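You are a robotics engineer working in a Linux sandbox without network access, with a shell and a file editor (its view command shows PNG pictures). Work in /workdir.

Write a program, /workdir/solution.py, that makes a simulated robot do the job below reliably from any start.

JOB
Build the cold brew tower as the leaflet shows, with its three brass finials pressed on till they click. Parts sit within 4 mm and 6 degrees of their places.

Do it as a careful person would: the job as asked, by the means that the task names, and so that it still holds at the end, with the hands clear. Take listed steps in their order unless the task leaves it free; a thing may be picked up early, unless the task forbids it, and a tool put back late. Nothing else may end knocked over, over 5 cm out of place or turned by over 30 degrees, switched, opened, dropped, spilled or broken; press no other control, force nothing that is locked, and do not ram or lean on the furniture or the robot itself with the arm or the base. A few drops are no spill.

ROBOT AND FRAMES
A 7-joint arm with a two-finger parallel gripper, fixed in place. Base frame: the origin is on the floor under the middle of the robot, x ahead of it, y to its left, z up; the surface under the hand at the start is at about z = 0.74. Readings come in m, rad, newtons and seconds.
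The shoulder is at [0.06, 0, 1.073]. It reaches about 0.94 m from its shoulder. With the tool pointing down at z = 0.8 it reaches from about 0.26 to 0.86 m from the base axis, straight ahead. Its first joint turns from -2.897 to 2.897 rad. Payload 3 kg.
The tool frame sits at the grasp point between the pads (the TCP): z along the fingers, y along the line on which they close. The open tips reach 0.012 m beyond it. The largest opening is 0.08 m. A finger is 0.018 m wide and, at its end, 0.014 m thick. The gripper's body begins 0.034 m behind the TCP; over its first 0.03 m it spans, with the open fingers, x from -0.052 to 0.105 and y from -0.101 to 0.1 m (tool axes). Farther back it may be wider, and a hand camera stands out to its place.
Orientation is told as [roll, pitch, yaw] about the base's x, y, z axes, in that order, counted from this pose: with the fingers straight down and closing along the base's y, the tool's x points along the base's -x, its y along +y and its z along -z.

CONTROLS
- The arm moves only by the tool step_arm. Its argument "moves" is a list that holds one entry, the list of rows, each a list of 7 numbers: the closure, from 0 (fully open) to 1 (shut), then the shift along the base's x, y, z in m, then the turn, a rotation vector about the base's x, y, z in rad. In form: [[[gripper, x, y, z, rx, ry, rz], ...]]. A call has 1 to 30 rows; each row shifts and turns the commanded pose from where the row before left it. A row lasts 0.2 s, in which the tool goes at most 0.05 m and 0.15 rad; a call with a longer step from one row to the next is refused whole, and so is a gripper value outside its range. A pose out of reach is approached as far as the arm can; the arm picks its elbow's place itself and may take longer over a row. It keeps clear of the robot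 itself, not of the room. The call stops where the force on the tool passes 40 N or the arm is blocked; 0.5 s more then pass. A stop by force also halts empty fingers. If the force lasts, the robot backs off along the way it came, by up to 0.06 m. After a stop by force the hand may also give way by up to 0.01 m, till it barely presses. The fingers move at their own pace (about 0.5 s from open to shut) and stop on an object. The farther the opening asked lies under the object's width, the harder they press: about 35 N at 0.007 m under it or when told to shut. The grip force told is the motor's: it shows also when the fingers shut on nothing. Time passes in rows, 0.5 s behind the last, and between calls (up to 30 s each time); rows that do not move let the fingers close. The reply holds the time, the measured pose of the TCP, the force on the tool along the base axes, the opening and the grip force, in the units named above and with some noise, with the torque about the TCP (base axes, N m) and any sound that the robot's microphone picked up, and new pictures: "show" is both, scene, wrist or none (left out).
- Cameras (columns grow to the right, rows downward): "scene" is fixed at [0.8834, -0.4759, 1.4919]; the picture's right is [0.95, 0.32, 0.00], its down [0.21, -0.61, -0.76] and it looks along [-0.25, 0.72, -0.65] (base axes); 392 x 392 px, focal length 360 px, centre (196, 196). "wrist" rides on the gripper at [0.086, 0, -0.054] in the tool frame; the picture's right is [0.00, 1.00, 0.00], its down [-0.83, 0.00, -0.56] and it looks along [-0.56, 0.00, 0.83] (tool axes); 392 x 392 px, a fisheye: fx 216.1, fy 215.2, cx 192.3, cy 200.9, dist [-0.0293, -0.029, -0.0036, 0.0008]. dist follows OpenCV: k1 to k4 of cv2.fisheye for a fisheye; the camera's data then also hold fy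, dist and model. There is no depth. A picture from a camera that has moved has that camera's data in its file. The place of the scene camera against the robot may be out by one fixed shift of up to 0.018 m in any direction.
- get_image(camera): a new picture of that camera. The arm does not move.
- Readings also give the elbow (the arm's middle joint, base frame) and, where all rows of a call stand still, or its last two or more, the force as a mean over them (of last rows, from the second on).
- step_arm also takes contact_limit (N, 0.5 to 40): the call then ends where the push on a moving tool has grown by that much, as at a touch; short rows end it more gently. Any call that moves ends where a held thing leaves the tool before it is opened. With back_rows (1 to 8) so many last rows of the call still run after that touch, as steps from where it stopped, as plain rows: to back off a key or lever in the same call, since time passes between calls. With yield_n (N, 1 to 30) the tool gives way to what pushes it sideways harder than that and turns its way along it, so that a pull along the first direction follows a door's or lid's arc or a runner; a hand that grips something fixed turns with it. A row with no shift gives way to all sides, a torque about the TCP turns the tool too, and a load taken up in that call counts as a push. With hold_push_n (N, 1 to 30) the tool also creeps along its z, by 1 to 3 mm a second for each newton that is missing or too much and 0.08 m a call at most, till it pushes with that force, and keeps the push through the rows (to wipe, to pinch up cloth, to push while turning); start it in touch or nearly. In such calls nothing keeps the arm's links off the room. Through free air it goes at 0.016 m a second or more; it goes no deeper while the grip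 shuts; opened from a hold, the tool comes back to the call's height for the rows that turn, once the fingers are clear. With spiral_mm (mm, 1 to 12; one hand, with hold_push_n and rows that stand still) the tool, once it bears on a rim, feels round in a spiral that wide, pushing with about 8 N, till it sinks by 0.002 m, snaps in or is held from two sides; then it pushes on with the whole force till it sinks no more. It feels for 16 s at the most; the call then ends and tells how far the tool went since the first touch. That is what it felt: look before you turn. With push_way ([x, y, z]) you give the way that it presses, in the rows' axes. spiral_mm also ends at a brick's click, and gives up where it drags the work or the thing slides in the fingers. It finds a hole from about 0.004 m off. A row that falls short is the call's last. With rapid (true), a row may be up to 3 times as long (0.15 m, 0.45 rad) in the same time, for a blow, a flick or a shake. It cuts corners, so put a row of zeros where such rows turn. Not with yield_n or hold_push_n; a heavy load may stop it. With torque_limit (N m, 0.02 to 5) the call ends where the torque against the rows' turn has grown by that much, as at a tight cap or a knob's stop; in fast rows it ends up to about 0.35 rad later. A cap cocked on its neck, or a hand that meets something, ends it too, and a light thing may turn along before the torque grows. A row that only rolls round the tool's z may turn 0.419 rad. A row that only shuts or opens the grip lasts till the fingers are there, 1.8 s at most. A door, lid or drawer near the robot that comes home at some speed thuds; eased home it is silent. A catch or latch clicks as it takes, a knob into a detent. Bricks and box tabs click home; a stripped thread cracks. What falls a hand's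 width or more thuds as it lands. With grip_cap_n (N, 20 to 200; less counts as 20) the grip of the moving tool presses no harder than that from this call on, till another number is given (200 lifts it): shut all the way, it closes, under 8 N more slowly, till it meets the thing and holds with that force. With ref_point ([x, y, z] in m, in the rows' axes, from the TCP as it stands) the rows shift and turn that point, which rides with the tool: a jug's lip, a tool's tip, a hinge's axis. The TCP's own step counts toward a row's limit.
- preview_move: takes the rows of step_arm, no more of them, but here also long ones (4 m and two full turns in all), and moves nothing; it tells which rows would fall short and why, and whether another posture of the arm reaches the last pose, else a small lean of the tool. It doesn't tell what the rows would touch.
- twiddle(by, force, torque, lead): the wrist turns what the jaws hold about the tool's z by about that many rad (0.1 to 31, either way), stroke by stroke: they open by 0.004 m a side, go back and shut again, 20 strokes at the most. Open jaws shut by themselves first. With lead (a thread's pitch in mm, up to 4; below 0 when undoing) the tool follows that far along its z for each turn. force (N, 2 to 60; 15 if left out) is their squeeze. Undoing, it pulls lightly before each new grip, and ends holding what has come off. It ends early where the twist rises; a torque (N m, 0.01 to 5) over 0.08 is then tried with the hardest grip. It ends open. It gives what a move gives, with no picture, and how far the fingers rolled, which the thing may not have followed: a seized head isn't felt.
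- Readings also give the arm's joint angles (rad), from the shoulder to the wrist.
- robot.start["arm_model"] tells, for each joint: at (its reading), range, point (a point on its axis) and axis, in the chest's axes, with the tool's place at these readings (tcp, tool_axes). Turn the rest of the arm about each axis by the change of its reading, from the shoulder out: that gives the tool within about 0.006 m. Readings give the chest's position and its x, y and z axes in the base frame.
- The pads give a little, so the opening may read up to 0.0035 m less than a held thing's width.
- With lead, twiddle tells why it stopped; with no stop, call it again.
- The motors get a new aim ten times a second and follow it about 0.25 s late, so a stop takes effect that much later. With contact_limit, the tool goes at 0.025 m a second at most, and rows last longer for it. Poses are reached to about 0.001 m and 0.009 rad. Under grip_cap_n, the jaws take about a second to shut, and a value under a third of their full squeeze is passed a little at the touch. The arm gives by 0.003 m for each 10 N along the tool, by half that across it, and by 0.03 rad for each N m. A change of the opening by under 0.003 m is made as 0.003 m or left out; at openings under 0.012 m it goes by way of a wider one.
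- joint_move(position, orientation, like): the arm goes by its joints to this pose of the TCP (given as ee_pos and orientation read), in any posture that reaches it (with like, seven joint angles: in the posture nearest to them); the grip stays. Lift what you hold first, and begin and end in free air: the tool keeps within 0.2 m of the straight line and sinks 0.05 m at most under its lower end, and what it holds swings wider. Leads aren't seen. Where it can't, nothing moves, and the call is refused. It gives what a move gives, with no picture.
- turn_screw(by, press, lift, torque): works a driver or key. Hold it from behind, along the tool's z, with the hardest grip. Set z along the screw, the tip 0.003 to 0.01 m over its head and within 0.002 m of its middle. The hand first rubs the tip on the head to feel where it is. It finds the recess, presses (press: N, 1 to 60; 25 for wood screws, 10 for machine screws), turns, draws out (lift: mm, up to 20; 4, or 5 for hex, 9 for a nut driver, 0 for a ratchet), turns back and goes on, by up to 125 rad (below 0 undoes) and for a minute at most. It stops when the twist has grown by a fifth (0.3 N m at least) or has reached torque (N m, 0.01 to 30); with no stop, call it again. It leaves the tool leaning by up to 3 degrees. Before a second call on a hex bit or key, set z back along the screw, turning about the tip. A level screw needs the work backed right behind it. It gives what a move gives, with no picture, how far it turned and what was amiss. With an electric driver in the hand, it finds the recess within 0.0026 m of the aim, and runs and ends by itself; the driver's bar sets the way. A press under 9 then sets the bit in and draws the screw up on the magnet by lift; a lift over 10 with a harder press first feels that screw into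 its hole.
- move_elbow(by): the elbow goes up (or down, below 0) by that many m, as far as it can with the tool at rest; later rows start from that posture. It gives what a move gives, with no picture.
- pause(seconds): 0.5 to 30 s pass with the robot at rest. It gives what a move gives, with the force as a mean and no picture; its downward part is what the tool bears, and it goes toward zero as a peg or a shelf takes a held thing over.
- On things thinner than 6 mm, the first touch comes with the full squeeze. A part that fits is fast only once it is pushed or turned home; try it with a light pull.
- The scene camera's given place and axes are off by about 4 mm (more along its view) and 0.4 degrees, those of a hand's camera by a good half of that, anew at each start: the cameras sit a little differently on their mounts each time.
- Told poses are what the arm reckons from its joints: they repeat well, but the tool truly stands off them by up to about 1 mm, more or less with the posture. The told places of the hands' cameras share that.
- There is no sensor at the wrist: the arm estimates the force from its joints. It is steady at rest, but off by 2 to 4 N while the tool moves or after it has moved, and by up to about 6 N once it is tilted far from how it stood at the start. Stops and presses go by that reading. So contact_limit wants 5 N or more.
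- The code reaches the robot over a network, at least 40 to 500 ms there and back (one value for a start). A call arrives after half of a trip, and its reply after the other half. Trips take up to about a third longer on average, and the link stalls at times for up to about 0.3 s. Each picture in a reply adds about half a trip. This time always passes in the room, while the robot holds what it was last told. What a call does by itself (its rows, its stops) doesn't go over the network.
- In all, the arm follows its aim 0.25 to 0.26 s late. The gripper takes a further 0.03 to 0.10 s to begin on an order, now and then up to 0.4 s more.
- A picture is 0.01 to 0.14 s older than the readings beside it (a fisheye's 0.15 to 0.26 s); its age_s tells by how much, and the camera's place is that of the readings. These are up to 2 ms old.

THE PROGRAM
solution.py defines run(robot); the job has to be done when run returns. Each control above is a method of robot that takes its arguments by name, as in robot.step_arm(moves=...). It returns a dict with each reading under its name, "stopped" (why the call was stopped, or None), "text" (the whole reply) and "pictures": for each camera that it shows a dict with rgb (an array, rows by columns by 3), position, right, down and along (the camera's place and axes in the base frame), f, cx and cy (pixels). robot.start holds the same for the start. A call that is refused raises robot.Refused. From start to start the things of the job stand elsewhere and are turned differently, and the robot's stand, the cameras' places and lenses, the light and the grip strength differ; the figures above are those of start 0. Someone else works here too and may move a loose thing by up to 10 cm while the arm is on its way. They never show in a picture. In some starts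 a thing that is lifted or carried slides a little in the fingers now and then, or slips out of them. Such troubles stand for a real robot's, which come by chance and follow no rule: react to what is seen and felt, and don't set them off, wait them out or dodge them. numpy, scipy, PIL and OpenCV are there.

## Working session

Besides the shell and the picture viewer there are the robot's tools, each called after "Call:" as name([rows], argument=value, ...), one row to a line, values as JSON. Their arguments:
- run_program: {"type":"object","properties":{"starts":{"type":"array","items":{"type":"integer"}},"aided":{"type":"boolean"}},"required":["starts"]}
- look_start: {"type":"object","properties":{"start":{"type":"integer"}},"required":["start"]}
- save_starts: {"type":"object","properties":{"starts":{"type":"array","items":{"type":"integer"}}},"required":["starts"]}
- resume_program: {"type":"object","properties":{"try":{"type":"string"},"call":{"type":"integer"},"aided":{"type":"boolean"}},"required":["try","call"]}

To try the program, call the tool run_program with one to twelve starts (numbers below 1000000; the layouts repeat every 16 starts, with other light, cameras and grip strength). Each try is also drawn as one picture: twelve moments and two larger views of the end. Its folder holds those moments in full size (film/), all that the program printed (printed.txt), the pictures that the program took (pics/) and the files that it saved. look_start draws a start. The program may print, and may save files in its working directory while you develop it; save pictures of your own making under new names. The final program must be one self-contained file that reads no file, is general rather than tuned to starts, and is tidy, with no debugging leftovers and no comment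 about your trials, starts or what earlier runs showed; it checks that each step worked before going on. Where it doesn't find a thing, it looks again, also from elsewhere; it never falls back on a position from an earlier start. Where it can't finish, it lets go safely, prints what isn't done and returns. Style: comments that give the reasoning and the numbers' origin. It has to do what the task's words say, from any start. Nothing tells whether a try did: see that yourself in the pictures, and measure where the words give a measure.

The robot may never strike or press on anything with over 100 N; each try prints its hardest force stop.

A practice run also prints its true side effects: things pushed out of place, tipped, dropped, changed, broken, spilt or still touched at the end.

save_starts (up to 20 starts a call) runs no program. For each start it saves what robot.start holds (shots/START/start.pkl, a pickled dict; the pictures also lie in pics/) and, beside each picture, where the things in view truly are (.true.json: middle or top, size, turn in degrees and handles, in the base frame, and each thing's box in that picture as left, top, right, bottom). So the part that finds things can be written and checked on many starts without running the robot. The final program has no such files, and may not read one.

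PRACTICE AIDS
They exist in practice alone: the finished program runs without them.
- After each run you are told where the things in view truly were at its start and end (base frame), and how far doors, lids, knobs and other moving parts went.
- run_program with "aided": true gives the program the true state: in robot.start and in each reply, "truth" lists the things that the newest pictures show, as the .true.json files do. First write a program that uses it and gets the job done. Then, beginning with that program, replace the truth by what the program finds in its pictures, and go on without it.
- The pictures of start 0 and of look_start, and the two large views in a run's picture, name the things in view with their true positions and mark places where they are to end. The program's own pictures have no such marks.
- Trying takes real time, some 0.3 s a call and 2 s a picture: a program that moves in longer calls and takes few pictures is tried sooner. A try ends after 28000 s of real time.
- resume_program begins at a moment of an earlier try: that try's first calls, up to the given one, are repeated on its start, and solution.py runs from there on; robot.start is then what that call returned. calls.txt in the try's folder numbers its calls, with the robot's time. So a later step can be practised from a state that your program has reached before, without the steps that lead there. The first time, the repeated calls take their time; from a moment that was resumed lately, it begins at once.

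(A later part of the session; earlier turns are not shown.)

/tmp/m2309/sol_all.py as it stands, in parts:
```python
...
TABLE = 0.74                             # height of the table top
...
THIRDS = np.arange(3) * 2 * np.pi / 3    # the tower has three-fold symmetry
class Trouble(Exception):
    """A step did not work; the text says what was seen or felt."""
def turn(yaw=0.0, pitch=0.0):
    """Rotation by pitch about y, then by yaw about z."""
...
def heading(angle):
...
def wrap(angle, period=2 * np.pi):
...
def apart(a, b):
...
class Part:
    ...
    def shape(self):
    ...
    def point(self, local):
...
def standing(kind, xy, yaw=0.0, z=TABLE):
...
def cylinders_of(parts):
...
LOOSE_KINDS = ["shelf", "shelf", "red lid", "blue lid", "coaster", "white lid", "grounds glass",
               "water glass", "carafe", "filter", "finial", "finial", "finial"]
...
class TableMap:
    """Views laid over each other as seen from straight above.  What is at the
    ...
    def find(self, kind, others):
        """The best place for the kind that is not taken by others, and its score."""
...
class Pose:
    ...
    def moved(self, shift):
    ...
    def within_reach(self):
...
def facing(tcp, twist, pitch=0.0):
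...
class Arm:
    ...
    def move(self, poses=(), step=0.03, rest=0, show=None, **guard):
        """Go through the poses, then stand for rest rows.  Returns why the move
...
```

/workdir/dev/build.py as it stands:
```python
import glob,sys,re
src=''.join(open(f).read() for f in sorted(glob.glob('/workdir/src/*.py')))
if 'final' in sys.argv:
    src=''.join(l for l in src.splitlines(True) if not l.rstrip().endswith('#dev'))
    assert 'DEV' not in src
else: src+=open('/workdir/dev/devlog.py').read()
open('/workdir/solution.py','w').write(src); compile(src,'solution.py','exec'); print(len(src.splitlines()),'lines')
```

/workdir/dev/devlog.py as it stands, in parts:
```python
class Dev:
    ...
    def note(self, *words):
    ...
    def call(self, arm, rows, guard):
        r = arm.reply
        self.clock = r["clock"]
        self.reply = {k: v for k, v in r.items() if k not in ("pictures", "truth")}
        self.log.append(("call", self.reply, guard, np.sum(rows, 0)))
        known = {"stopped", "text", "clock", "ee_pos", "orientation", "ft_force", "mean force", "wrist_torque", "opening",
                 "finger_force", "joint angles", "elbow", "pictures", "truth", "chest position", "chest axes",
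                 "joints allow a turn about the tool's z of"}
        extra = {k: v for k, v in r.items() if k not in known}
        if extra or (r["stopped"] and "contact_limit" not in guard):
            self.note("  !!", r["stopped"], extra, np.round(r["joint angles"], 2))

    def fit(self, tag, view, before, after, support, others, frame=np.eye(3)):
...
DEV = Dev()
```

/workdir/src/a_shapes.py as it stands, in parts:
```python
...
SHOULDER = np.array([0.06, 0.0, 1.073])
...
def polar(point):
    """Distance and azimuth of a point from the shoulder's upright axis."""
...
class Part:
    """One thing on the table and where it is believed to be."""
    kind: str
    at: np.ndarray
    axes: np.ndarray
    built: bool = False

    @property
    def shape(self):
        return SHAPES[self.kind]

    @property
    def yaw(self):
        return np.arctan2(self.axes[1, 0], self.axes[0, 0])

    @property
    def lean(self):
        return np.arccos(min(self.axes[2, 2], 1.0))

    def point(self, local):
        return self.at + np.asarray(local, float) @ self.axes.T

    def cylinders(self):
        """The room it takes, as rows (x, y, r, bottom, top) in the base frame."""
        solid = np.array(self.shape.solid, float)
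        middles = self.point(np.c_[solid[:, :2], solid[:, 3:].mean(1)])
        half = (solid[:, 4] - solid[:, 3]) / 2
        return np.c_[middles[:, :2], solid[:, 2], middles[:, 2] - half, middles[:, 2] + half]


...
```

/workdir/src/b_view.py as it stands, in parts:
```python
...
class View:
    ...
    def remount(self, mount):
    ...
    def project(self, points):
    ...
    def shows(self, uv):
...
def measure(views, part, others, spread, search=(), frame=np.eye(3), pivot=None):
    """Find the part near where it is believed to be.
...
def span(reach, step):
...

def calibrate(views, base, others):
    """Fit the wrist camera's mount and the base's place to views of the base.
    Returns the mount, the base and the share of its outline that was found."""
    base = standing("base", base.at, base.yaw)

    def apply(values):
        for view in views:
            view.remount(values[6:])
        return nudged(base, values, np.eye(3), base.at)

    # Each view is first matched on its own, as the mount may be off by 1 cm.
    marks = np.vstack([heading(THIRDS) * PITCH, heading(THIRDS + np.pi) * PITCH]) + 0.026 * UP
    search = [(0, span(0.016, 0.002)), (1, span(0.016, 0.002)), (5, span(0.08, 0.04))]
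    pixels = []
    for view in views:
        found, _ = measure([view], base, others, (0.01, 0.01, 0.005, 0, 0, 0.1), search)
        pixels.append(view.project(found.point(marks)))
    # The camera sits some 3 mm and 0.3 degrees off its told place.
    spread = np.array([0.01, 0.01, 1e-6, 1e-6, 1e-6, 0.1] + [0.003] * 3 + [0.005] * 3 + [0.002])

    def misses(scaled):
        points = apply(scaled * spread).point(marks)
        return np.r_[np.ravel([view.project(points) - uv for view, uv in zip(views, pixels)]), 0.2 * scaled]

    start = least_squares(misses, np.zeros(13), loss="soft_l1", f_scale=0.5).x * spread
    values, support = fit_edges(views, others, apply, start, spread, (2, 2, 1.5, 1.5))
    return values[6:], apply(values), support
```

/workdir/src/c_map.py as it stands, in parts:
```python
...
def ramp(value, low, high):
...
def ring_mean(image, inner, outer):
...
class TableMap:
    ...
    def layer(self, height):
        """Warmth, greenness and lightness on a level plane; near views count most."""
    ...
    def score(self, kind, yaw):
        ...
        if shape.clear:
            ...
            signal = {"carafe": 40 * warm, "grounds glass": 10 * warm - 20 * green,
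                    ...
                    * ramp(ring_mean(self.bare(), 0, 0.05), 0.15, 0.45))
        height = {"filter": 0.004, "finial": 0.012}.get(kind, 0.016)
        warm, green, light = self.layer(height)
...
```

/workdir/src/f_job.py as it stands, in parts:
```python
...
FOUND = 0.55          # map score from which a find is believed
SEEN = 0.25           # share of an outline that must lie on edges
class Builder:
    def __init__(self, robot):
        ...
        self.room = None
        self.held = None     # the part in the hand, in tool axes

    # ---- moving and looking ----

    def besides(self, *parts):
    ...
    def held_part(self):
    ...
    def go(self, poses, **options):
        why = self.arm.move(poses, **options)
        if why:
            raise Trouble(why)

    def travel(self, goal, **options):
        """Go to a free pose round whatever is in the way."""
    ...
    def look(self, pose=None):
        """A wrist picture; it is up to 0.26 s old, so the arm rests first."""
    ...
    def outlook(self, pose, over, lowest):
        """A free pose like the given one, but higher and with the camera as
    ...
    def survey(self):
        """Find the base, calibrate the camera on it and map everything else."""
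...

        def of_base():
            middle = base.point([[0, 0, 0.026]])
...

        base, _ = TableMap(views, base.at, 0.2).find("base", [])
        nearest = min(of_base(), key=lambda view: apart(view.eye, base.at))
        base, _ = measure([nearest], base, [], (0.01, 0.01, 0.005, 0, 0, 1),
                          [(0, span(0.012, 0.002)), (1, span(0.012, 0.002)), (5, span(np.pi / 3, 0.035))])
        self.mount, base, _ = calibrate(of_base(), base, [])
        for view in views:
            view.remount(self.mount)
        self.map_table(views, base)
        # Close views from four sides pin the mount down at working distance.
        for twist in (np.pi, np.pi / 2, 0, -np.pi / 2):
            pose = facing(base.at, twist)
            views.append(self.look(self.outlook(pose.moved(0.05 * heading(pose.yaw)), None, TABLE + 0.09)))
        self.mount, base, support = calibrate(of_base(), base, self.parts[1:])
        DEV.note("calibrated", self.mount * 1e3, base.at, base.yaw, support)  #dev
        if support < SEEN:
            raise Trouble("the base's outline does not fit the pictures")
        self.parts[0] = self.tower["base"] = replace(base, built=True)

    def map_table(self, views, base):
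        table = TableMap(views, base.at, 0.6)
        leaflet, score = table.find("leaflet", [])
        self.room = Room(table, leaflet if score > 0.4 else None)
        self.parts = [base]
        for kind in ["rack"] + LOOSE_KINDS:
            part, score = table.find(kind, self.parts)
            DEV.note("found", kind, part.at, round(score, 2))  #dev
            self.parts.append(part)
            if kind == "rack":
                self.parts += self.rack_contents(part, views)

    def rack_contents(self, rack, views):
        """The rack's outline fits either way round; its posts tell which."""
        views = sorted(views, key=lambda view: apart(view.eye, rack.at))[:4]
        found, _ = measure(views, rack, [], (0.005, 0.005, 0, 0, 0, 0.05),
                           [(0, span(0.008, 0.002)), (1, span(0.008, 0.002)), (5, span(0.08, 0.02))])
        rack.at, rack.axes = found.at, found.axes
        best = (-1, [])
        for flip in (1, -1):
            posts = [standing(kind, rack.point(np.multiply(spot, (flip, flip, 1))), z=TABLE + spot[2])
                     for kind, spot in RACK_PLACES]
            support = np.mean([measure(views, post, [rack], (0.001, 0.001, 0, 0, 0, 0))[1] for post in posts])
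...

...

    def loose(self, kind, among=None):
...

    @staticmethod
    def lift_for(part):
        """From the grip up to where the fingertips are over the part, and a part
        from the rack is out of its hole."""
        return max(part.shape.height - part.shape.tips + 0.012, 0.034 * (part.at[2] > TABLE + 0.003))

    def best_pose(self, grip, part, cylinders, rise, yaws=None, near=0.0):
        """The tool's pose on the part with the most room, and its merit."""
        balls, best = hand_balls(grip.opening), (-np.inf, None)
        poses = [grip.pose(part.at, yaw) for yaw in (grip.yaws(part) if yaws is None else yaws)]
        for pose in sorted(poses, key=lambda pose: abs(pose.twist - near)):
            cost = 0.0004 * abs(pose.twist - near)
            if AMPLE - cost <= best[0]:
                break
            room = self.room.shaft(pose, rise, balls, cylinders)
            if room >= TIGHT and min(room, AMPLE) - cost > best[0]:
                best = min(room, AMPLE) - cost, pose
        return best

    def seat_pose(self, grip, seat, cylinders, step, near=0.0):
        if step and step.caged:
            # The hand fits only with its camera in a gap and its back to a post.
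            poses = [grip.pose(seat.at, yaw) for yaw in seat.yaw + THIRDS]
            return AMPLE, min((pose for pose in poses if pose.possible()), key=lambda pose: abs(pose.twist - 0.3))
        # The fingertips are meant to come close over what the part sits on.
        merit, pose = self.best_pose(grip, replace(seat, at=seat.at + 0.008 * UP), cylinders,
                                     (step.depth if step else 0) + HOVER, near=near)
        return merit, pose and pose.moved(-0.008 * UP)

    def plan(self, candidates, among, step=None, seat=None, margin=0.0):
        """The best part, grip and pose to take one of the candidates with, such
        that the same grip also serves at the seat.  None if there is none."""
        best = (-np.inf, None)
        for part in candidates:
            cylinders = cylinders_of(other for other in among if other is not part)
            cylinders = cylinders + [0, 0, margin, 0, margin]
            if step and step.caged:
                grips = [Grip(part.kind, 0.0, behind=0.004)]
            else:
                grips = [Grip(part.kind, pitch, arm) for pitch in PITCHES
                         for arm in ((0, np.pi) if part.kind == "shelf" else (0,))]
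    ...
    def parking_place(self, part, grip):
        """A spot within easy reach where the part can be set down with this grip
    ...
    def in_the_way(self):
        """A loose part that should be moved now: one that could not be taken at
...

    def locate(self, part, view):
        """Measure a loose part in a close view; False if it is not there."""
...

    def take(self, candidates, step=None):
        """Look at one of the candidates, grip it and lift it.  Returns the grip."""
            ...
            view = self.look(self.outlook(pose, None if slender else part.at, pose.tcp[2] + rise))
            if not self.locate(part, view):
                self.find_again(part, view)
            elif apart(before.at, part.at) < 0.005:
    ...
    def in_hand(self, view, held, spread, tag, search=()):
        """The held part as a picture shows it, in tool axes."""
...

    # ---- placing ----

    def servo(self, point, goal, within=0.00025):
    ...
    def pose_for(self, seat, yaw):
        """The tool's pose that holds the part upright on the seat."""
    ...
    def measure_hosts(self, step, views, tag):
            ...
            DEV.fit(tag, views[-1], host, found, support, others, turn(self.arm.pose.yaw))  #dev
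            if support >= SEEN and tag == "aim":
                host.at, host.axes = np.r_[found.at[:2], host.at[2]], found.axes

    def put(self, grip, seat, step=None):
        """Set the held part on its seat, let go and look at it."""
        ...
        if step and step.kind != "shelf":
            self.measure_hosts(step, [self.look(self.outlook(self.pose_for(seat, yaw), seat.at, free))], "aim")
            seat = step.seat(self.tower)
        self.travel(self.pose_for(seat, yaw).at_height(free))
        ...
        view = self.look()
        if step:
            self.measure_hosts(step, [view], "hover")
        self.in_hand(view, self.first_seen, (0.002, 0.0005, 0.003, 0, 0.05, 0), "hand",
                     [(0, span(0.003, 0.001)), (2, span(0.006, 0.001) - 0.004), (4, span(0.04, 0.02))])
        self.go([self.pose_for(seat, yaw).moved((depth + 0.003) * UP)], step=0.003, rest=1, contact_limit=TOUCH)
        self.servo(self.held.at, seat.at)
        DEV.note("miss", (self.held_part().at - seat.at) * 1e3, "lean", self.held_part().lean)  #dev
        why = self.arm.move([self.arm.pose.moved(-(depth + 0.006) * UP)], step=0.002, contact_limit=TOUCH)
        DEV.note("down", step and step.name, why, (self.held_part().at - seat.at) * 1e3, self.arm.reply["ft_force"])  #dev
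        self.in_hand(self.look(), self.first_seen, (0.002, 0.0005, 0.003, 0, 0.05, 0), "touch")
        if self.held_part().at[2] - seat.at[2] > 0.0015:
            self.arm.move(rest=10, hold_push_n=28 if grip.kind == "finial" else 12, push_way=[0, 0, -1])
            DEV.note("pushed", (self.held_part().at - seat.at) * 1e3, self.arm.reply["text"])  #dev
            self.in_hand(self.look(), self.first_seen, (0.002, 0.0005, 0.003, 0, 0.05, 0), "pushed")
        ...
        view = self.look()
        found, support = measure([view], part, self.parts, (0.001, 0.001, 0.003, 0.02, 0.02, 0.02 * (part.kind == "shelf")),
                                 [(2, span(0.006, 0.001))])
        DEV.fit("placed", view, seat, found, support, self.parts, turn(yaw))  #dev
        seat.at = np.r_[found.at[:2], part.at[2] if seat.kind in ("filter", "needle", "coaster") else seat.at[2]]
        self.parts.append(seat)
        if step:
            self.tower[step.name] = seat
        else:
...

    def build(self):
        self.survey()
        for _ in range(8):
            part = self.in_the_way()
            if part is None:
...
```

View /workdir/runs/011_start24/film.png

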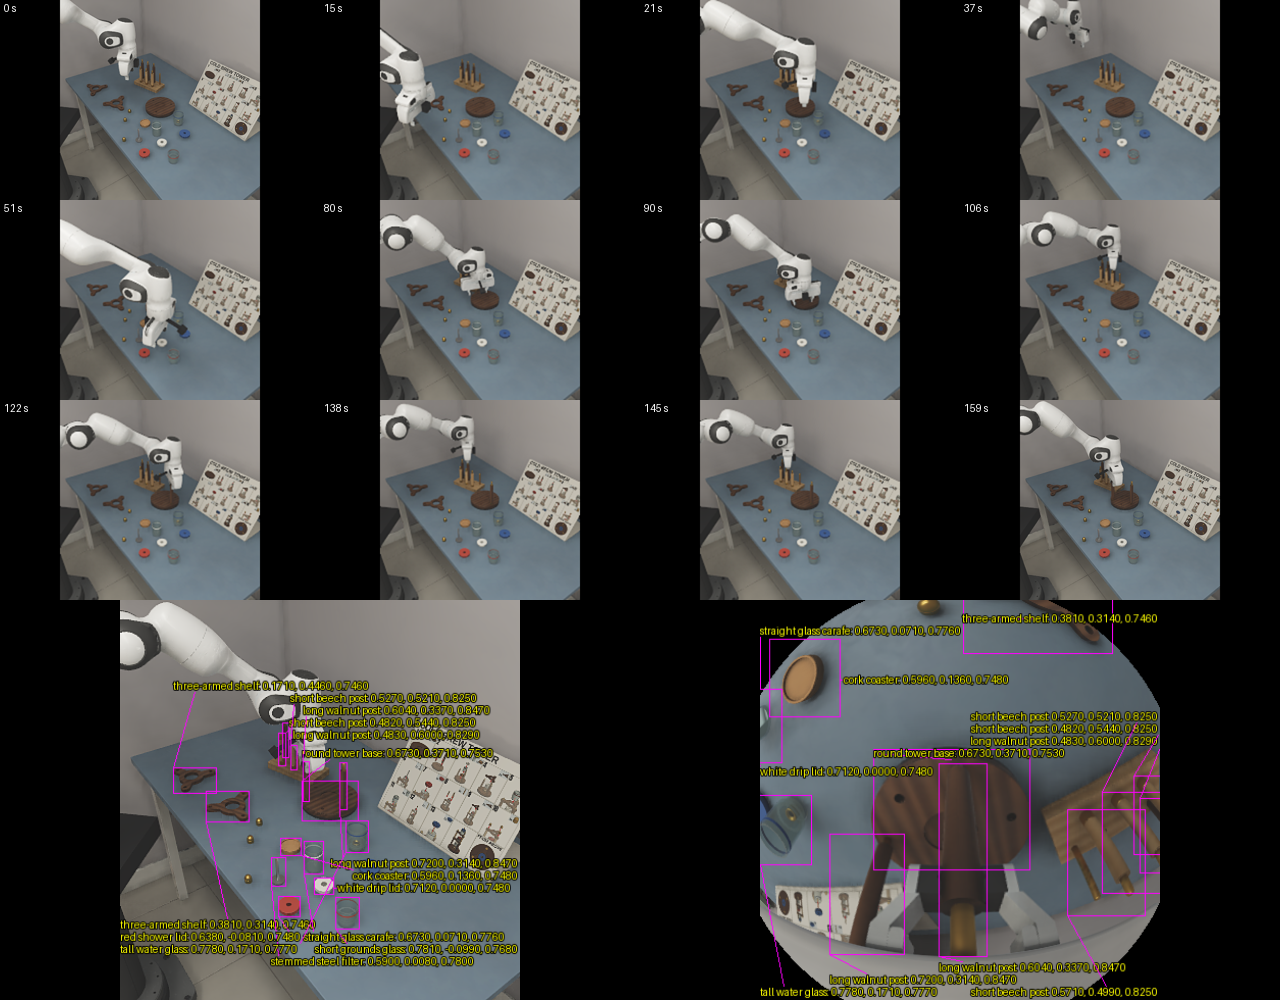

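```bash
cd /workdir
python3 - <<'E'
s=open('src/b_view.py').read()
s=s.replace('''def calibrate(views, base, others):
    """Fit the wrist camera's mount and the base's place to views of the base.
''','''def calibrate(views, base, others, mount, doubt):
    """Fit the wrist camera's mount and the base's place to views of the base;
    mount is the best guess so far, and doubt scales how far it may be out.
''').replace("view.remount(values[6:])","view.remount(mount + values[6:])").replace("return values[6:], apply(values), support","return mount + values[6:], apply(values), support")
s=s.replace("spread = np.array([0.01, 0.01, 1e-6, 1e-6, 1e-6, 0.1] + [0.003] * 3 + [0.005] * 3 + [0.002])","spread = np.r_[0.01, 0.01, 1e-6, 1e-6, 1e-6, 0.1, doubt * np.array([0.003] * 3 + [0.005] * 3 + [0.002])]")
open('src/b_view.py','w').write(s)
s=open('src/f_job.py').read()
a=s.index("        def of_base():"); b=s.index("    def map_table(")
s=s[:a]+'''        base, _ = TableMap(views, base.at, 0.2).find("base", [])
        middle = base.point([[0, 0, 0.026]])
        near = [view for view in views if apart(view.eye, base.at) < 0.27 and view.shows(view.project(middle))[0]]
        self.mount, base, support = calibrate(near, self.base_in(near, base, []), [], self.mount, 1.0)
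        DEV.note("calibrated", self.mount * 1e3, base.at, base.yaw, support)  #dev
        if support < SEEN:
            raise Trouble("the base's outline does not fit the pictures")
        for view in views:
            view.remount(self.mount)
        self.tower["base"] = base = replace(base, built=True)
        self.map_table(views, base)

    @staticmethod
    def base_in(views, base, others):
        """The base's exact place and the turn of its holes, from a rough place."""
        nearest = min(views, key=lambda view: apart(view.eye, base.at))
        found, _ = measure([nearest], base, others, (0.01, 0.01, 0.005, 0, 0, 1),
                           [(0, span(0.012, 0.002)), (1, span(0.012, 0.002)), (5, span(np.pi / 3, 0.035))])
        return standing("base", found.at, found.yaw)

    def refine_mount(self):
        """Views of the base from four sides and two heights pin the camera's
        mount down at working distance."""
        base, views = self.tower["base"], []
        stops = [(np.pi, 0.2), (np.pi, 0.09), (np.pi / 2, 0.09), (0, 0.09), (-np.pi / 2, 0.09), (0, 0.2)]
        for _ in range(3 * len(stops)):
            twist, height = stops[len(views)]
            pose = facing(base.at, twist)
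            views.append(self.look(self.outlook(pose.moved(0.05 * heading(pose.yaw)), None, TABLE + height)))
            if not self.locate(replace(base), views[-1], self.besides(base)):
                self.find_again(base)
                views = []
            if len(views) == len(stops):
                self.mount, found, support = calibrate(views, base, self.besides(base), self.mount, 0.5)
                DEV.note("calibrated", self.mount * 1e3, found.at, found.yaw, support)  #dev
                base.at, base.axes = found.at, found.axes
                return
        raise Trouble("the base did not stay where it was seen")

'''+s[b:]
a=s.index("    def locate("); b=s.index("    def take(")
s=s[:a]+'''    @staticmethod
    def locate(part, view, others):
        """Measure a standing part in a close view; False if it is not there."""
        search = [(0, span(0.007, 0.001)), (1, span(0.007, 0.001))]
        spread = [0.004, 0.004, 0.0004, 0, 0, 0]
        if part.kind in ("shelf", "base"):
            search, spread[5] = search + [(5, span(0.06, 0.03))], 0.05
        found, support = measure([view], part, others, spread, search)
        DEV.fit("locate", view, part, found, support, others)  #dev
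        if support >= SEEN:
            part.at, part.axes = np.r_[found.at[:2], part.at[2]], found.axes
        return support >= SEEN

    def find_again(self, part):
        """Someone has moved the part, or the base or rack that it stands in: look
        down on the neighbourhood, from up to three sides."""
        if part.built:
            group = list(self.tower.values())
        elif part.kind in LOOSE_KINDS:
            group = [part]
        else:
            group = [other for other in self.parts if other.kind not in LOOSE_KINDS and not other.built]
        carrier, others, views = replace(group[0]), self.besides(*group), []
        lowest = max(cylinders_of(group)[:, 4].max() + 0.06, TABLE + 0.18) + (self.held.shape.tips if self.held else 0)
        for twist in (self.arm.pose.twist, 0.0, np.pi):
            views.append(self.look(self.outlook(facing(carrier.at, twist).within_reach(), carrier.at, lowest)))
            found, score = TableMap(views, carrier.at, 0.2).find(carrier.kind, others)
            DEV.note("again", carrier.kind, found.at, score)  #dev
            if score >= FOUND:
                break
        else:
            raise Trouble(f"the {carrier.kind} is not near where it was")
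        if carrier.kind == "base":
            found = self.base_in(views, replace(found, axes=carrier.axes), others)
        period = {"base": THIRDS[1], "shelf": THIRDS[1], "rack": np.pi}.get(carrier.kind)
        rotation = turn(wrap(found.yaw - carrier.yaw, period) if period else 0.0)
        for member in group:
            member.at, member.axes = found.at + rotation @ (member.at - carrier.at), rotation @ member.axes

'''+s[b:]
s=s.replace('''            if not self.locate(part, view):
                self.find_again(part, view)''','''            if not self.locate(part, view, self.besides(part)):
                self.find_again(part)''')
s=s.replace("        self.survey()\n","        self.survey()\n        self.refine_mount()\n")
s=s.replace('''            if support >= SEEN and tag == "aim":
''','''            if support < 0.12 and tag == "aim":
                raise Trouble("host not seen")
            if support >= SEEN and tag == "aim":
''')
s=s.replace('''self.arm.reply["text"])  #dev''','''self.arm.reply["ft_force"])  #dev''').replace('step and step.name, why,','step and step.name, (why or "")[:30],')
open('src/f_job.py','w').write(s)
s=open('dev/devlog.py').read()
s=s.replace("if k not in known}","if k not in known and not k.startswith('stopped')}")
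open('dev/devlog.py','w').write(s)
E
python3 dev/build.py
```

```text
1465 lines
```

Call:
run_program(starts=[24])

```text
start 24: the program ran to its end; ended at 118 s after 30 calls; force stops 0; side effects: none; picture: runs/012_start24/film.png
truly, at the start (base frame, m): round tower base middle [0.656, 0.293, 0.753], turned 49.0 degrees; long walnut post middle [0.483, 0.6, 0.829], turned -27.0 degrees; short beech post middle [0.482, 0.544, 0.825], turned -27.0 degrees; long walnut post middle [0.527, 0.577, 0.829], turned -27.0 degrees; short beech post middle [0.527, 0.522, 0.825], turned -27.0 degrees; long walnut post middle [0.572, 0.555, 0.829], turned -27.0 degrees; short beech post middle [0.571, 0.499, 0.825], turned -27.0 degrees; three-armed shelf middle [0.381, 0.314, 0.746], turned -14.0 degrees; three-armed shelf middle [0.171, 0.446, 0.746], turned 65.0 degrees; cork coaster middle [0.596, 0.136, 0.748], turned -61.0 degrees; straight glass carafe middle [0.673, 0.071, 0.776], turned -69.0 degrees; white drip lid middle [0.712, 0.0, 0.748], turned 43.0 degrees; short grounds glass middle [0.781, -0.099, 0.768], turned 18.0 degrees; stemmed steel filter middle [0.59, 0.008, 0.78], turned 93.0 degrees; red shower lid middle [0.638, -0.081, 0.748], turned -32.0 degrees; tall water glass middle [0.778, 0.171, 0.777], turned -79.0 degrees
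truly, at the end (base frame, m): round tower base middle [0.656, 0.293, 0.753], turned 49.0 degrees; long walnut post middle [0.483, 0.6, 0.829], turned -27.0 degrees; short beech post middle [0.482, 0.544, 0.825], turned -27.0 degrees; long walnut post middle [0.527, 0.577, 0.829], turned -27.0 degrees; short beech post middle [0.527, 0.522, 0.825], turned -27.0 degrees; long walnut post middle [0.732, 0.392, 0.821], turned -11.0 degrees; short beech post middle [0.571, 0.499, 0.825], turned -27.0 degrees; three-armed shelf middle [0.381, 0.314, 0.746], turned -14.0 degrees; three-armed shelf middle [0.171, 0.446, 0.746], turned 65.0 degrees; cork coaster middle [0.596, 0.136, 0.748], turned -61.0 degrees; straight glass carafe middle [0.673, 0.071, 0.776], turned -69.0 degrees; white drip lid middle [0.712, 0.0, 0.748], turned 43.0 degrees; short grounds glass middle [0.781, -0.099, 0.768], turned 18.0 degrees; stemmed steel filter middle [0.59, 0.008, 0.78], turned 93.0 degrees; red shower lid middle [0.638, -0.081, 0.748], turned -32.0 degrees; tall water glass middle [0.778, 0.171, 0.777], turned -79.0 degrees
   52 calibrated [-1.449  1.436 -0.259  4.186 -0.394 -1.406  0.522] [0.658 0.293 0.74 ] 0.3266 0.74368036
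   52 found rack [0.54  0.541 0.74 ] 0.77
   52 rack 1 0.18760978
   52 rack -1 0.645749
   52 found shelf [0.19  0.439 0.74 ] 0.99
   52 found shelf [0.378 0.299 0.74 ] 0.99
   52 found red lid [ 0.638 -0.081  0.74 ] 1.0
   52 found blue lid [0.822 0.083 0.74 ] 1.0
   52 found coaster [0.596 0.137 0.74 ] 0.96
   52 found white lid [ 0.714 -0.001  0.74 ] 1.0
   52 found grounds glass [ 0.782 -0.099  0.74 ] 2.03
   52 found water glass [0.778 0.171 0.74 ] 1.19
   52 found carafe [0.674 0.071 0.74 ] 1.75
   52 found filter [0.59  0.009 0.74 ] 1.0
   52 found finial [0.482 0.231 0.74 ] 0.93
   52 found finial [0.478 0.147 0.74 ] 0.92
   52 found finial [ 0.514 -0.007  0.74 ] 0.91
   72   locate base          sup 0.80 d [ 0.5 -0.2  0. ] [-0. -0.  1.]
   75   locate base          sup 0.84 d [ 0.4 -0.2  0.4] [0. 0. 1.]
   80   locate base          sup 0.88 d [-0.4 -0.1  0.4] [ 0. -0.  1.]
   84   locate base          sup 0.86 d [-0.7  0.8  0.4] [-0. -0.  0.]
   89   locate base          sup 0.85 d [0.1 0.7 0.4] [ 0. -0.  3.]
   95   locate base          sup 0.80 d [-0.3  0.5  0.1] [-0. -0.  1.]
   95 calibrated [-2.11   1.45   0.289  3.92  -0.935 -1.717  0.236] [0.658 0.293 0.74 ] 0.3276 0.84055257
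   95 === walnut post 1
   95 plan walnut post r 0.75 twist -0.70 pitch 0.00
  104   locate walnut post   sup 0.68 d [ 0.9  2.  -0.1] [0. 0. 0.]
  111 gripped walnut post 0.0181 29.9
  111 held at [ -0.02   -0.298 133.4  ]
  111   ref    walnut post   sup 0.48 d [-0.2  0.1 -0. ] [0. 0. 0.]
  114 seat twist 0.00 [ 0.95  0.82 -0.19  1.2   0.16  1.14  0.62]
  118   !! stopped in row 17: the held thing left the tool; the commanded pose is now the measured one {'heard': 'thud'} [ 0.54  0.92 -0.16  0.82  0.13  1.41 -0.02]
Not finished: stopped in row 17: the held thing left the tool; the commanded pose is now the measured one
```

```bash
cd /workdir; cut -c1-150 runs/012_start24/printed.txt | grep -v "found\|held at"
```

```text
   52 calibrated [-1.449  1.436 -0.259  4.186 -0.394 -1.406  0.522] [0.658 0.293 0.74 ] 0.3266 0.74368036
   52 rack 1 0.18760978
   52 rack -1 0.645749
   72   locate base          sup 0.80 d [ 0.5 -0.2  0. ] [-0. -0.  1.]
   75   locate base          sup 0.84 d [ 0.4 -0.2  0.4] [0. 0. 1.]
   80   locate base          sup 0.88 d [-0.4 -0.1  0.4] [ 0. -0.  1.]
   84   locate base          sup 0.86 d [-0.7  0.8  0.4] [-0. -0.  0.]
   89   locate base          sup 0.85 d [0.1 0.7 0.4] [ 0. -0.  3.]
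   95   locate base          sup 0.80 d [-0.3  0.5  0.1] [-0. -0.  1.]
   95 calibrated [-2.11   1.45   0.289  3.92  -0.935 -1.717  0.236] [0.658 0.293 0.74 ] 0.3276 0.84055257
   95 === walnut post 1
   95 plan walnut post r 0.75 twist -0.70 pitch 0.00
  104   locate walnut post   sup 0.68 d [ 0.9  2.  -0.1] [0. 0. 0.]
  111 gripped walnut post 0.0181 29.9
  111   ref    walnut post   sup 0.48 d [-0.2  0.1 -0. ] [0. 0. 0.]
  114 seat twist 0.00 [ 0.95  0.82 -0.19  1.2   0.16  1.14  0.62]
  118   !! stopped in row 17: the held thing left the tool; the commanded pose is now the measured one {'heard': 'thud'} [ 0.54  0.92 -0.16  0.82  0.1
Not finished: stopped in row 17: the held thing left the tool; the commanded pose is now the measured one
```

```bash
cd /workdir; ls runs/012_start24/film; tail -5 runs/012_start24/calls.txt; python3 - <<'E'
import pickle,numpy as np
m,log=pickle.load(open('runs/012_start24/log.pkl','rb'))
for l in [l for l in log if l[0]=='call'][-3:]: print(l[1]['text'][:420].replace('\n',' | '), np.round(l[3],3))
import cv2
im=cv2.imread('runs/012_start24/film.png'); cv2.imwrite('v/a.png',im[600:])
E
```

```text
00_0s.png
01_7s.png
02_21s.png
03_27s.png
04_37s.png
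05_51s.png
06_72s.png
07_89s.png
08_95s.png
09_104s.png
10_118s.png
11_118s.png
26 108.9 s step_arm
27 110.3 s step_arm
28 111.4 s step_arm
29 114.1 s step_arm
30 118.3 s step_arm
clock: 111.4 | ee_pos: [0.5741, 0.5549, 0.8814] | orientation: [0.0, 0.002, 0.133] | ft_force: [-1.7, 2.0, 0.1] | mean force: [-1.69, 1.96, 0.17] | wrist_torque: [-0.32, -0.14, -0.02] | opening: 0.0181 | finger_force: 29.9 | joint angles: [0.951, 0.888, -0.19, 1.222, 0.173, 1.049, 0.611] | elbow: [0.2451, 0.2322, 1.2101] | joints allow a turn about the tool's z of: [1.571, -4.538] | chest position: [0.0001, 0.0001, 1.073] | chest axes: [[1. [2. 0. 0. 0. 0. 0. 0.]
clock: 114.1 | ee_pos: [0.5744, 0.5546, 0.9354] | orientation: [0.0, 0.002, 0.133] | ft_force: [-1.5, 1.3, -0.3] | wrist_torque: [-0.2, -0.12, -0.14] | opening: 0.0181 | finger_force: 30.3 | joint angles: [0.951, 0.82, -0.194, 1.196, 0.157, 1.141, 0.62] | elbow: [0.2391, 0.2239, 1.2292] | joints allow a turn about the tool's z of: [1.571, -4.538] | chest position: [0.0001, 0.0001, 1.073] | chest axes: [[1.0, 0.0, 0.0], [0.0, 1.0, 0.0], [0 [10.     0.     0.     0.054  0.     0.     0.   ]
clock: 118.3 | ee_pos: [0.7579, 0.3493, 1.0109] | orientation: [0.005, 0.004, 0.434] | ft_force: [-0.7, 1.4, 0.4] | wrist_torque: [-0.27, -0.04, -0.07] | opening: 0.0 | finger_force: 22.8 | joint angles: [0.539, 0.918, -0.161, 0.824, 0.134, 1.412, -0.016] | elbow: [0.3251, 0.1429, 1.2001] | joints allow a turn about the tool's z of: [2.094, -3.84] | chest position: [0.0002, 0.0001, 1.073] | chest axes: [[1.0, -0.0001, -0.0001], [0.0001, 1 [ 2.50e+01  2.02e-01 -2.13e-01 -2.30e-02 -1.00e-03  2.00e-03  3.20e-01]
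```

View /workdir/v/a.png

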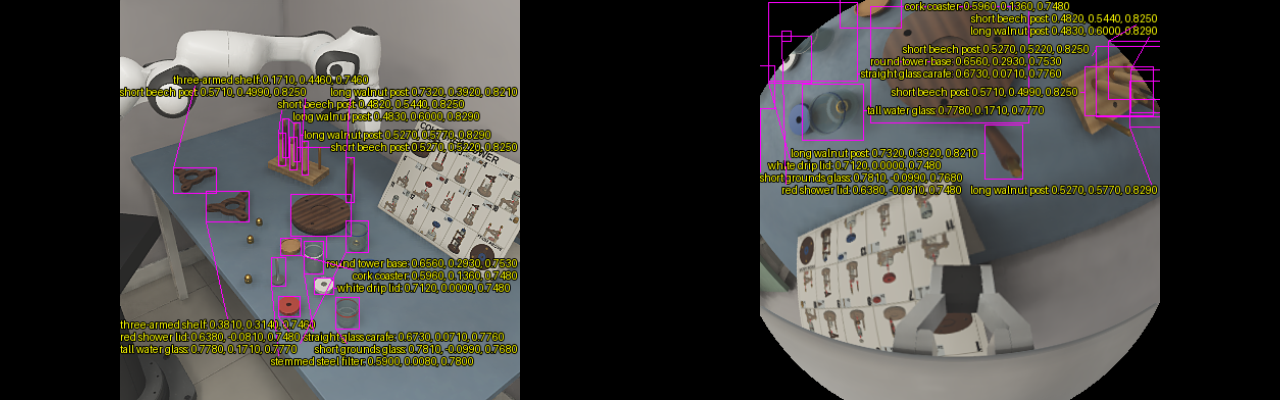

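```bash
cd /workdir; cat > solution.py <<'E'
def run(robot):
    r = robot.pause(seconds=5)
    print(r["text"][:200])
    robot.get_image(camera="wrist")
E
```

```text
(no output)
```

Call:
resume_program(try="012_start24", call=30)

```text
start 24: the program ran to its end; ended at 124 s after 2 calls; force stops 0; side effects: none; picture: runs/013_start24/film.png
truly, at the start (base frame, m): round tower base middle [0.656, 0.293, 0.753], turned 49.0 degrees; long walnut post middle [0.483, 0.6, 0.829], turned -27.0 degrees; short beech post middle [0.482, 0.544, 0.825], turned -27.0 degrees; long walnut post middle [0.527, 0.577, 0.829], turned -27.0 degrees; short beech post middle [0.527, 0.522, 0.825], turned -27.0 degrees; long walnut post middle [0.572, 0.555, 0.829], turned -27.0 degrees; short beech post middle [0.571, 0.499, 0.825], turned -27.0 degrees; three-armed shelf middle [0.381, 0.314, 0.746], turned -14.0 degrees; three-armed shelf middle [0.171, 0.446, 0.746], turned 65.0 degrees; cork coaster middle [0.596, 0.136, 0.748], turned -61.0 degrees; straight glass carafe middle [0.673, 0.071, 0.776], turned -69.0 degrees; white drip lid middle [0.712, 0.0, 0.748], turned 43.0 degrees; short grounds glass middle [0.781, -0.099, 0.768], turned 18.0 degrees; stemmed steel filter middle [0.59, 0.008, 0.78], turned 93.0 degrees; red shower lid middle [0.638, -0.081, 0.748], turned -32.0 degrees; tall water glass middle [0.778, 0.171, 0.777], turned -79.0 degrees
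truly, at the end (base frame, m): round tower base middle [0.656, 0.293, 0.753], turned 49.0 degrees; long walnut post middle [0.483, 0.6, 0.829], turned -27.0 degrees; short beech post middle [0.482, 0.544, 0.825], turned -27.0 degrees; long walnut post middle [0.527, 0.577, 0.829], turned -27.0 degrees; short beech post middle [0.527, 0.522, 0.825], turned -27.0 degrees; long walnut post middle [0.731, 0.392, 0.821], turned -11.0 degrees; short beech post middle [0.571, 0.499, 0.825], turned -27.0 degrees; three-armed shelf middle [0.381, 0.314, 0.746], turned -14.0 degrees; three-armed shelf middle [0.171, 0.446, 0.746], turned 65.0 degrees; cork coaster middle [0.596, 0.136, 0.748], turned -61.0 degrees; straight glass carafe middle [0.673, 0.071, 0.776], turned -69.0 degrees; white drip lid middle [0.712, 0.0, 0.748], turned 43.0 degrees; short grounds glass middle [0.781, -0.099, 0.768], turned 18.0 degrees; stemmed steel filter middle [0.59, 0.008, 0.78], turned 93.0 degrees; red shower lid middle [0.638, -0.081, 0.748], turned -32.0 degrees; tall water glass middle [0.778, 0.171, 0.777], turned -79.0 degrees
clock: 123.9
ee_pos: [0.7575, 0.3493, 1.011]
orientation: [0.005, 0.005, 0.435]
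ft_force: [-0.9, 1.0, 0.0]
mean force: [-0.96, 1.09, 0.1]
wrist_torque: [-0.26, -0.03, -0.06]
opening: 0.0
finger_force:
```

```bash
cd /workdir
python3 - <<'E'
s=open('src/a_shapes.py').read()
s=s.replace('''    @property
    def lean(self):''','''    @property
    def racked(self):
        return not self.built and self.at[2] > TABLE + 0.003

    @property
    def lean(self):''')
open('src/a_shapes.py','w').write(s)
s=open('src/c_map.py').read()
s=s.replace('''        height = {"filter": 0.004''','''        if shape.height > 0.1:    # only on its axis is a post wood or brass at every height
            slices = [ramp(self.layer(height)[0], 0.2, 0.4) for height in (0.025, 0.06, 0.095)]
            return (np.min([ring_mean(cut, 0, 0.7 * r) for cut in slices], 0)
                    - np.min([ring_mean(cut, r + 0.005, r + 0.012) for cut in slices], 0))
        height = {"filter": 0.004''')
open('src/c_map.py','w').write(s)
s=open('src/f_job.py').read()
s=s.replace('''        why = self.arm.move(poses, **options)
        if why:
            raise Trouble(why)
''','''        why = self.attempt(poses, **options)
        if why:
            raise Trouble(why)

    def attempt(self, poses, **options):
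        """A move that may be stopped; returns why.  Losing the part is trouble."""
        why = self.arm.move(poses, **options)
        if self.held and self.arm.opening < 0.6 * self.held.shape.width:
            self.lost = standing(self.held.kind, self.held_part().at)
            self.parts.append(self.lost)
            self.held = None
            raise Trouble(f"the {self.lost.kind} slipped out of the fingers")
        return why
''')
s=s.replace("        self.held = None     #","        self.lost = None     # a part that has fallen and is yet to be found\n        self.held = None     #")
s=s.replace("0.034 * (part.at[2] > TABLE + 0.003)","0.034 * part.racked")
s=s.replace('''        elif part.kind in LOOSE_KINDS:
            group = [part]
        else:
            group = [other for other in self.parts if other.kind not in LOOSE_KINDS and not other.built]
''','''        elif part.racked:
            group = self.loose("rack") + [other for other in self.parts if other.racked]
        else:
            group = [part]
''')
s=s.replace('''        self.held = None
        up =''','''        self.held = None
        self.parts.append(seat)
        up =''').replace('''        found, support = measure([view], part, self.parts, (0.001''','''        found, support = measure([view], part, self.besides(seat), (0.001''').replace('''support, self.parts, turn(yaw))  #dev
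''','''support, self.besides(seat), turn(yaw))  #dev
''').replace('''        self.parts.append(seat)
        if step:
            self.tower''','''        if step:
            self.tower''')
s=s.replace('''        why = self.arm.move([self.arm.pose.moved(-(depth''','''        why = self.attempt([self.arm.pose.moved(-(depth''')
s=s.replace('''            self.arm.move(rest=10, hold''','''            self.attempt([], rest=10, hold''')
s=s.replace('''        self.in_hand(view, self.first_seen, (0.002, 0.0005, 0.003, 0, 0.05, 0), "hand",
                     [(0, span(0.003, 0.001)), (2, span(0.006, 0.001) - 0.004), (4, span(0.04, 0.02))])
''','''        self.check_hand(view, "hand")
''')
s=s.replace('''            self.measure_hosts(step, [self.look(self.outlook(self.pose_for(seat, yaw), seat.at, free))], "aim")
''','''            view = self.look(self.outlook(self.pose_for(seat, yaw), seat.at, free))
            self.check_hand(view, "hand0")
            self.measure_hosts(step, [view], "aim")
''')
s=s.replace('''    # ---- placing ----
''','''    def check_hand(self, view, tag):
        now, support = self.in_hand(view, self.first_seen, (0.002, 0.0005, 0.003, 0, 0.05, 0), tag,
                                    [(0, span(0.003, 0.001)), (2, span(0.007, 0.001) - 0.005), (4, span(0.04, 0.02))])
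        if support > SEEN and abs(now.at[2] - self.first_seen.at[2]) > 0.0025:
            DEV.note("SLID", (now.at - self.first_seen.at) * 1e3)  #dev
            self.held = replace(now, at=self.held.at + now.at - self.first_seen.at)
            self.first_seen = now

    # ---- placing ----
''')
s=s.replace('''                raise Trouble("host not seen")
''','''                self.find_again(host)
''')
a=s.index("    def build(self):"); b=s.index("def run(robot)")
s=s[:a]+'''    def do(self, step):
        while step is self.steps[0] and (part := self.in_the_way()):
            DEV.note("=== park", part.kind)  #dev
            grip = self.take([part])
            self.put(grip, self.parking_place(part, grip))
        DEV.note("===", step.name)  #dev
        if step.kind == "shelf":
            seat = step.seat(self.tower)
            pose = facing(seat.at, 0.0)
            self.measure_hosts(step, [self.look(self.outlook(pose, seat.at, seat.at[2] + 0.06))], "aim")
        candidates = self.loose(step.kind)
        # A post that stands free on the table goes first: it could be knocked over.
        grip = self.take([part for part in candidates if not part.racked] or candidates, step)
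        self.put(grip, step.seat(self.tower), step)

    def build(self):
        self.survey()
        self.refine_mount()
        for step in self.steps:
            for _ in range(3):
                try:
                    if self.lost:
                        self.find_again(self.lost)
                        self.lost = None
                    self.do(step)
                    break
                except Trouble as trouble:
                    print(f"{step.name}: {trouble}")
                    if self.held:
                        raise
            else:
                raise Trouble(f"the {step.name} is not in place")
        self.travel(facing(heading(polar(self.arm.tcp)[1]) * 0.38 + [*SHOULDER[:2], 1.15], 0.0))


'''+s[b:]
open('src/f_job.py','w').write(s)
E
python3 dev/build.py
```

```text
1507 lines
```

Call:
run_program(starts=[24])

```text
start 24: the program ran to its end; ended at 251 s after 95 calls; force stops 0; side effects: tower coaster is still touched; picture: runs/014_start24/film.png
truly, at the start (base frame, m): round tower base middle [0.656, 0.293, 0.753], turned 49.0 degrees; long walnut post middle [0.483, 0.6, 0.829], turned -27.0 degrees; short beech post middle [0.482, 0.544, 0.825], turned -27.0 degrees; long walnut post middle [0.527, 0.577, 0.829], turned -27.0 degrees; short beech post middle [0.527, 0.522, 0.825], turned -27.0 degrees; long walnut post middle [0.572, 0.555, 0.829], turned -27.0 degrees; short beech post middle [0.571, 0.499, 0.825], turned -27.0 degrees; three-armed shelf middle [0.381, 0.314, 0.746], turned -14.0 degrees; three-armed shelf middle [0.171, 0.446, 0.746], turned 65.0 degrees; cork coaster middle [0.596, 0.136, 0.748], turned -61.0 degrees; straight glass carafe middle [0.673, 0.071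, 0.776], turned -69.0 degrees; white drip lid middle [0.712, 0.0, 0.748], turned 43.0 degrees; short grounds glass middle [0.781, -0.099, 0.768], turned 18.0 degrees; stemmed steel filter middle [0.59, 0.008, 0.78], turned 93.0 degrees; red shower lid middle [0.638, -0.081, 0.748], turned -32.0 degrees; tall water glass middle [0.778, 0.171, 0.777], turned -79.0 degrees
truly, at the end (base frame, m): round tower base middle [0.656, 0.293, 0.753], turned 49.0 degrees; long walnut post middle [0.643, 0.227, 0.831], turned -60.0 degrees; long walnut post middle [0.605, 0.338, 0.831], turned -6.0 degrees; long walnut post middle [0.721, 0.315, 0.831], turned -9.0 degrees; short beech post middle [0.571, 0.499, 0.825], turned -27.0 degrees; three-armed shelf middle [0.381, 0.314, 0.746], turned -14.0 degrees; three-armed shelf middle [0.171, 0.446, 0.746], turned 65.0 degrees; cork coaster middle [0.655, 0.293, 0.783], turned -48.0 degrees; straight glass carafe middle [0.673, 0.071, 0.776], turned -69.0 degrees; white drip lid middle [0.712, 0.0, 0.748], turned 43.0 degrees; short grounds glass middle [0.781, -0.099, 0.768], turned 18.0 degrees; stemmed steel filter middle [0.59, 0.008, 0.78], turned 93.0 degrees; red shower lid middle [0.638, -0.081, 0.748], turned -32.0 degrees; tall water glass middle [0.778, 0.171, 0.777], turned -79.0 degrees; brass valve needle middle [0.616, 0.532, 0.798], turned -27.0 degrees; blue water lid middle [0.822, 0.084, 0.748], turned -25.0 degrees
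50   ref    walnut post   sup 0.69 d [ 0.2  0.5 -0. ] [0. 3. 0.]
  152 seat twist 0.00 [ 1.01  0.76 -0.17  1.29  0.13  1.1   0.63]
  158   hand0  walnut post   sup 0.80 d [ 1.   0.  -2.4] [-0. -4. -0.]
  158   aim    base          sup 0.79 d [ 0.2 -0.3 -0.1] [-0. -0.  2.]
  162   hover  base          sup 0.80 d [-0.   0.  -0.2] [-0. -0.  0.]
  162   hand   walnut post   sup 0.50 d [ 0.2  0.1 -1.9] [-0. -1.  0.]
  167 miss [-0.439  0.521 19.901] lean 0.0042
  170 down walnut post 2  [ 0.061  0.321 -0.099] [-3.0, 1.7, 4.8]
  171   touch  walnut post   sup 0.45 d [ 0.7 -0.  -1.7] [-0. -3.  0.]
  177   placed walnut post   sup 0.37 d [ 0.3  0.3 -2. ] [-1.  0.  0.]
  177 === walnut post 3
  177 plan walnut post r 0.73 twist 0.00 pitch 0.00
  182   locate walnut post   sup 0.70 d [ 0.4  1.6 -0.1] [0. 0. 0.]
  190 gripped walnut post 0.0181 29.8
  190 held at [ -0.495   0.005 133.899]
  190   ref    walnut post   sup 0.58 d [-0.6 -0.7 -0.4] [-0. -2.  0.]
  193 seat twist 0.00 [ 0.99  0.72 -0.05  1.35  0.04  1.07 -0.02]
  201   hand0  walnut post   sup 0.80 d [ 1.7  1.  -1.3] [-0. -2.  0.]
  201   aim    base          sup 0.81 d [ 0.1  0.3 -0.2] [ 0.  0. -0.]
  205   hover  base          sup 0.68 d [-0.3 -0.4 -0.1] [-0. -0.  2.]
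  205   hand   walnut post   sup 0.48 d [-5.3  0.6 -0.9] [ 0. 40. -0.]
  210 miss [ 0.51 -0.48 20.1 ] lean 0.0041
  213 down walnut post 3  [ 0.61 -0.38  0.1 ] [-2.3, 0.1, 2.3]
  214   touch  walnut post   sup 0.53 d [-1.   0.8 -0.9] [0. 8. 0.]
  220   placed walnut post   sup 0.52 d [ 0.3 -0.9 -1.6] [-6. -3.  0.]
  220 === coaster
  220 plan coaster r 0.55 twist -0.17 pitch 0.00
  223   locate coaster       sup 0.96 d [ 1.1 -1.  -0.1] [0. 0. 0.]
  232 gripped coaster 0.0571 29.9
  232 held at [ 4.243 -0.114 20.2  ]
  232   ref    coaster       sup 0.56 d [0.4 0.4 0. ] [0. 0. 0.]
  234 seat twist -0.13 [ 0.54  0.56 -0.27  2.15  0.33  0.46 -0.06]
  240   hand0  coaster       sup 0.18 d [-2.9 -0.1 -6.7] [  0. 116.   0.]
  240   aim    base          sup 0.78 d [-0.3  0.1 -0.2] [-0. -0. -0.]
  250   hover  base          sup 0.74 d [0.5 0.2 0.1] [ 0. -0.  0.]
  250   hand   coaster       sup 0.24 d [-4.6 -0.2 -9.8] [ 0. 80.  0.]
coaster: stopped in row 5: the force on the tool changed by as much as was asked; the commanded pose now lies on the row's line, as far along as the tool got
Not finished: stopped in row 5: the force on the tool changed by as much as was asked; the commanded pose now lies on the row's line, as far along as the tool got
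```

```bash
cd /workdir; cut -c1-130 runs/014_start24/printed.txt | grep -v "found\|held at\|locate base\|seat twist\|gripped" | tail -n +5 | sed 's/  */ /g; s/\[ /[/g; s/stopped in row [0-9]*: the for[a-z ]*/T/'
```

```text
 94 === walnut post 1
 94 plan walnut post r 0.75 twist -0.70 pitch 0.00
 103 locate walnut post sup 0.67 d [1. 2. -0.1] [0. 0. 0.]
 112 ref walnut post sup 0.48 d [-0.5 0.2 0. ] [-0. 1. 0.]
 121 hand0 walnut post sup 0.60 d [0.6 -0.4 -1.5] [0. -4. -0.]
 121 aim base sup 0.82 d [-0.1 0. -0.1] [-0. 0. -2.]
 125 hover base sup 0.84 d [0.4 0.1 -0.2] [0. -0. 2.]
 125 hand walnut post sup 0.55 d [1.9 -0.2 -1.3] [0. -15. 0.]
 127 miss [0.006 -0.101 19.697] lean 0.0022
 130 down walnut post 1 [0.365 -0.217 -0.204] [-3.2, 0.1, 3.9]
 132 touch walnut post sup 0.69 d [1.3 0.1 -1.6] [0. -8. 0.]
 137 placed walnut post sup 0.67 d [0.4 -0.6 -2.5] [-1. 2. 0.]
 137 === walnut post 2
 137 plan walnut post r 0.74 twist -0.70 pitch 0.00
 142 locate walnut post sup 0.65 d [0.8 1.9 -0.1] [0. 0. 0.]
 150 ref walnut post sup 0.69 d [0.2 0.5 -0. ] [0. 3. 0.]
 158 hand0 walnut post sup 0.80 d [1. 0. -2.4] [-0. -4. -0.]
 158 aim base sup 0.79 d [0.2 -0.3 -0.1] [-0. -0. 2.]
 162 hover base sup 0.80 d [-0. 0. -0.2] [-0. -0. 0.]
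 162 hand walnut post sup 0.50 d [0.2 0.1 -1.9] [-0. -1. 0.]
 167 miss [-0.439 0.521 19.901] lean 0.0042
 170 down walnut post 2 [0.061 0.321 -0.099] [-3.0, 1.7, 4.8]
 171 touch walnut post sup 0.45 d [0.7 -0. -1.7] [-0. -3. 0.]
 177 placed walnut post sup 0.37 d [0.3 0.3 -2. ] [-1. 0. 0.]
 177 === walnut post 3
 177 plan walnut post r 0.73 twist 0.00 pitch 0.00
 182 locate walnut post sup 0.70 d [0.4 1.6 -0.1] [0. 0. 0.]
 190 ref walnut post sup 0.58 d [-0.6 -0.7 -0.4] [-0. -2. 0.]
 201 hand0 walnut post sup 0.80 d [1.7 1. -1.3] [-0. -2. 0.]
 201 aim base sup 0.81 d [0.1 0.3 -0.2] [0. 0. -0.]
 205 hover base sup 0.68 d [-0.3 -0.4 -0.1] [-0. -0. 2.]
 205 hand walnut post sup 0.48 d [-5.3 0.6 -0.9] [0. 40. -0.]
 210 miss [0.51 -0.48 20.1 ] lean 0.0041
 213 down walnut post 3 [0.61 -0.38 0.1 ] [-2.3, 0.1, 2.3]
 214 touch walnut post sup 0.53 d [-1. 0.8 -0.9] [0. 8. 0.]
 220 placed walnut post sup 0.52 d [0.3 -0.9 -1.6] [-6. -3. 0.]
 220 === coaster
 220 plan coaster r 0.55 twist -0.17 pitch 0.00
 223 locate coaster sup 0.96 d [1.1 -1. -0.1] [0. 0. 0.]
 232 ref coaster sup 0.56 d [0.4 0.4 0. ] [0. 0. 0.]
 240 hand0 coaster sup 0.18 d [-2.9 -0.1 -6.7] [0. 116. 0.]
 240 aim base sup 0.78 d [-0.3 0.1 -0.2] [-0. -0. -0.]
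 250 hover base sup 0.74 d [0.5 0.2 0.1] [0. -0. 0.]
 250 hand coaster sup 0.24 d [-4.6 -0.2 -9.8] [0. 80. 0.]
coaster: T; the commanded pose now lies on the row's line, a
Not finished: T; the commanded pose now lies on the row's li
```

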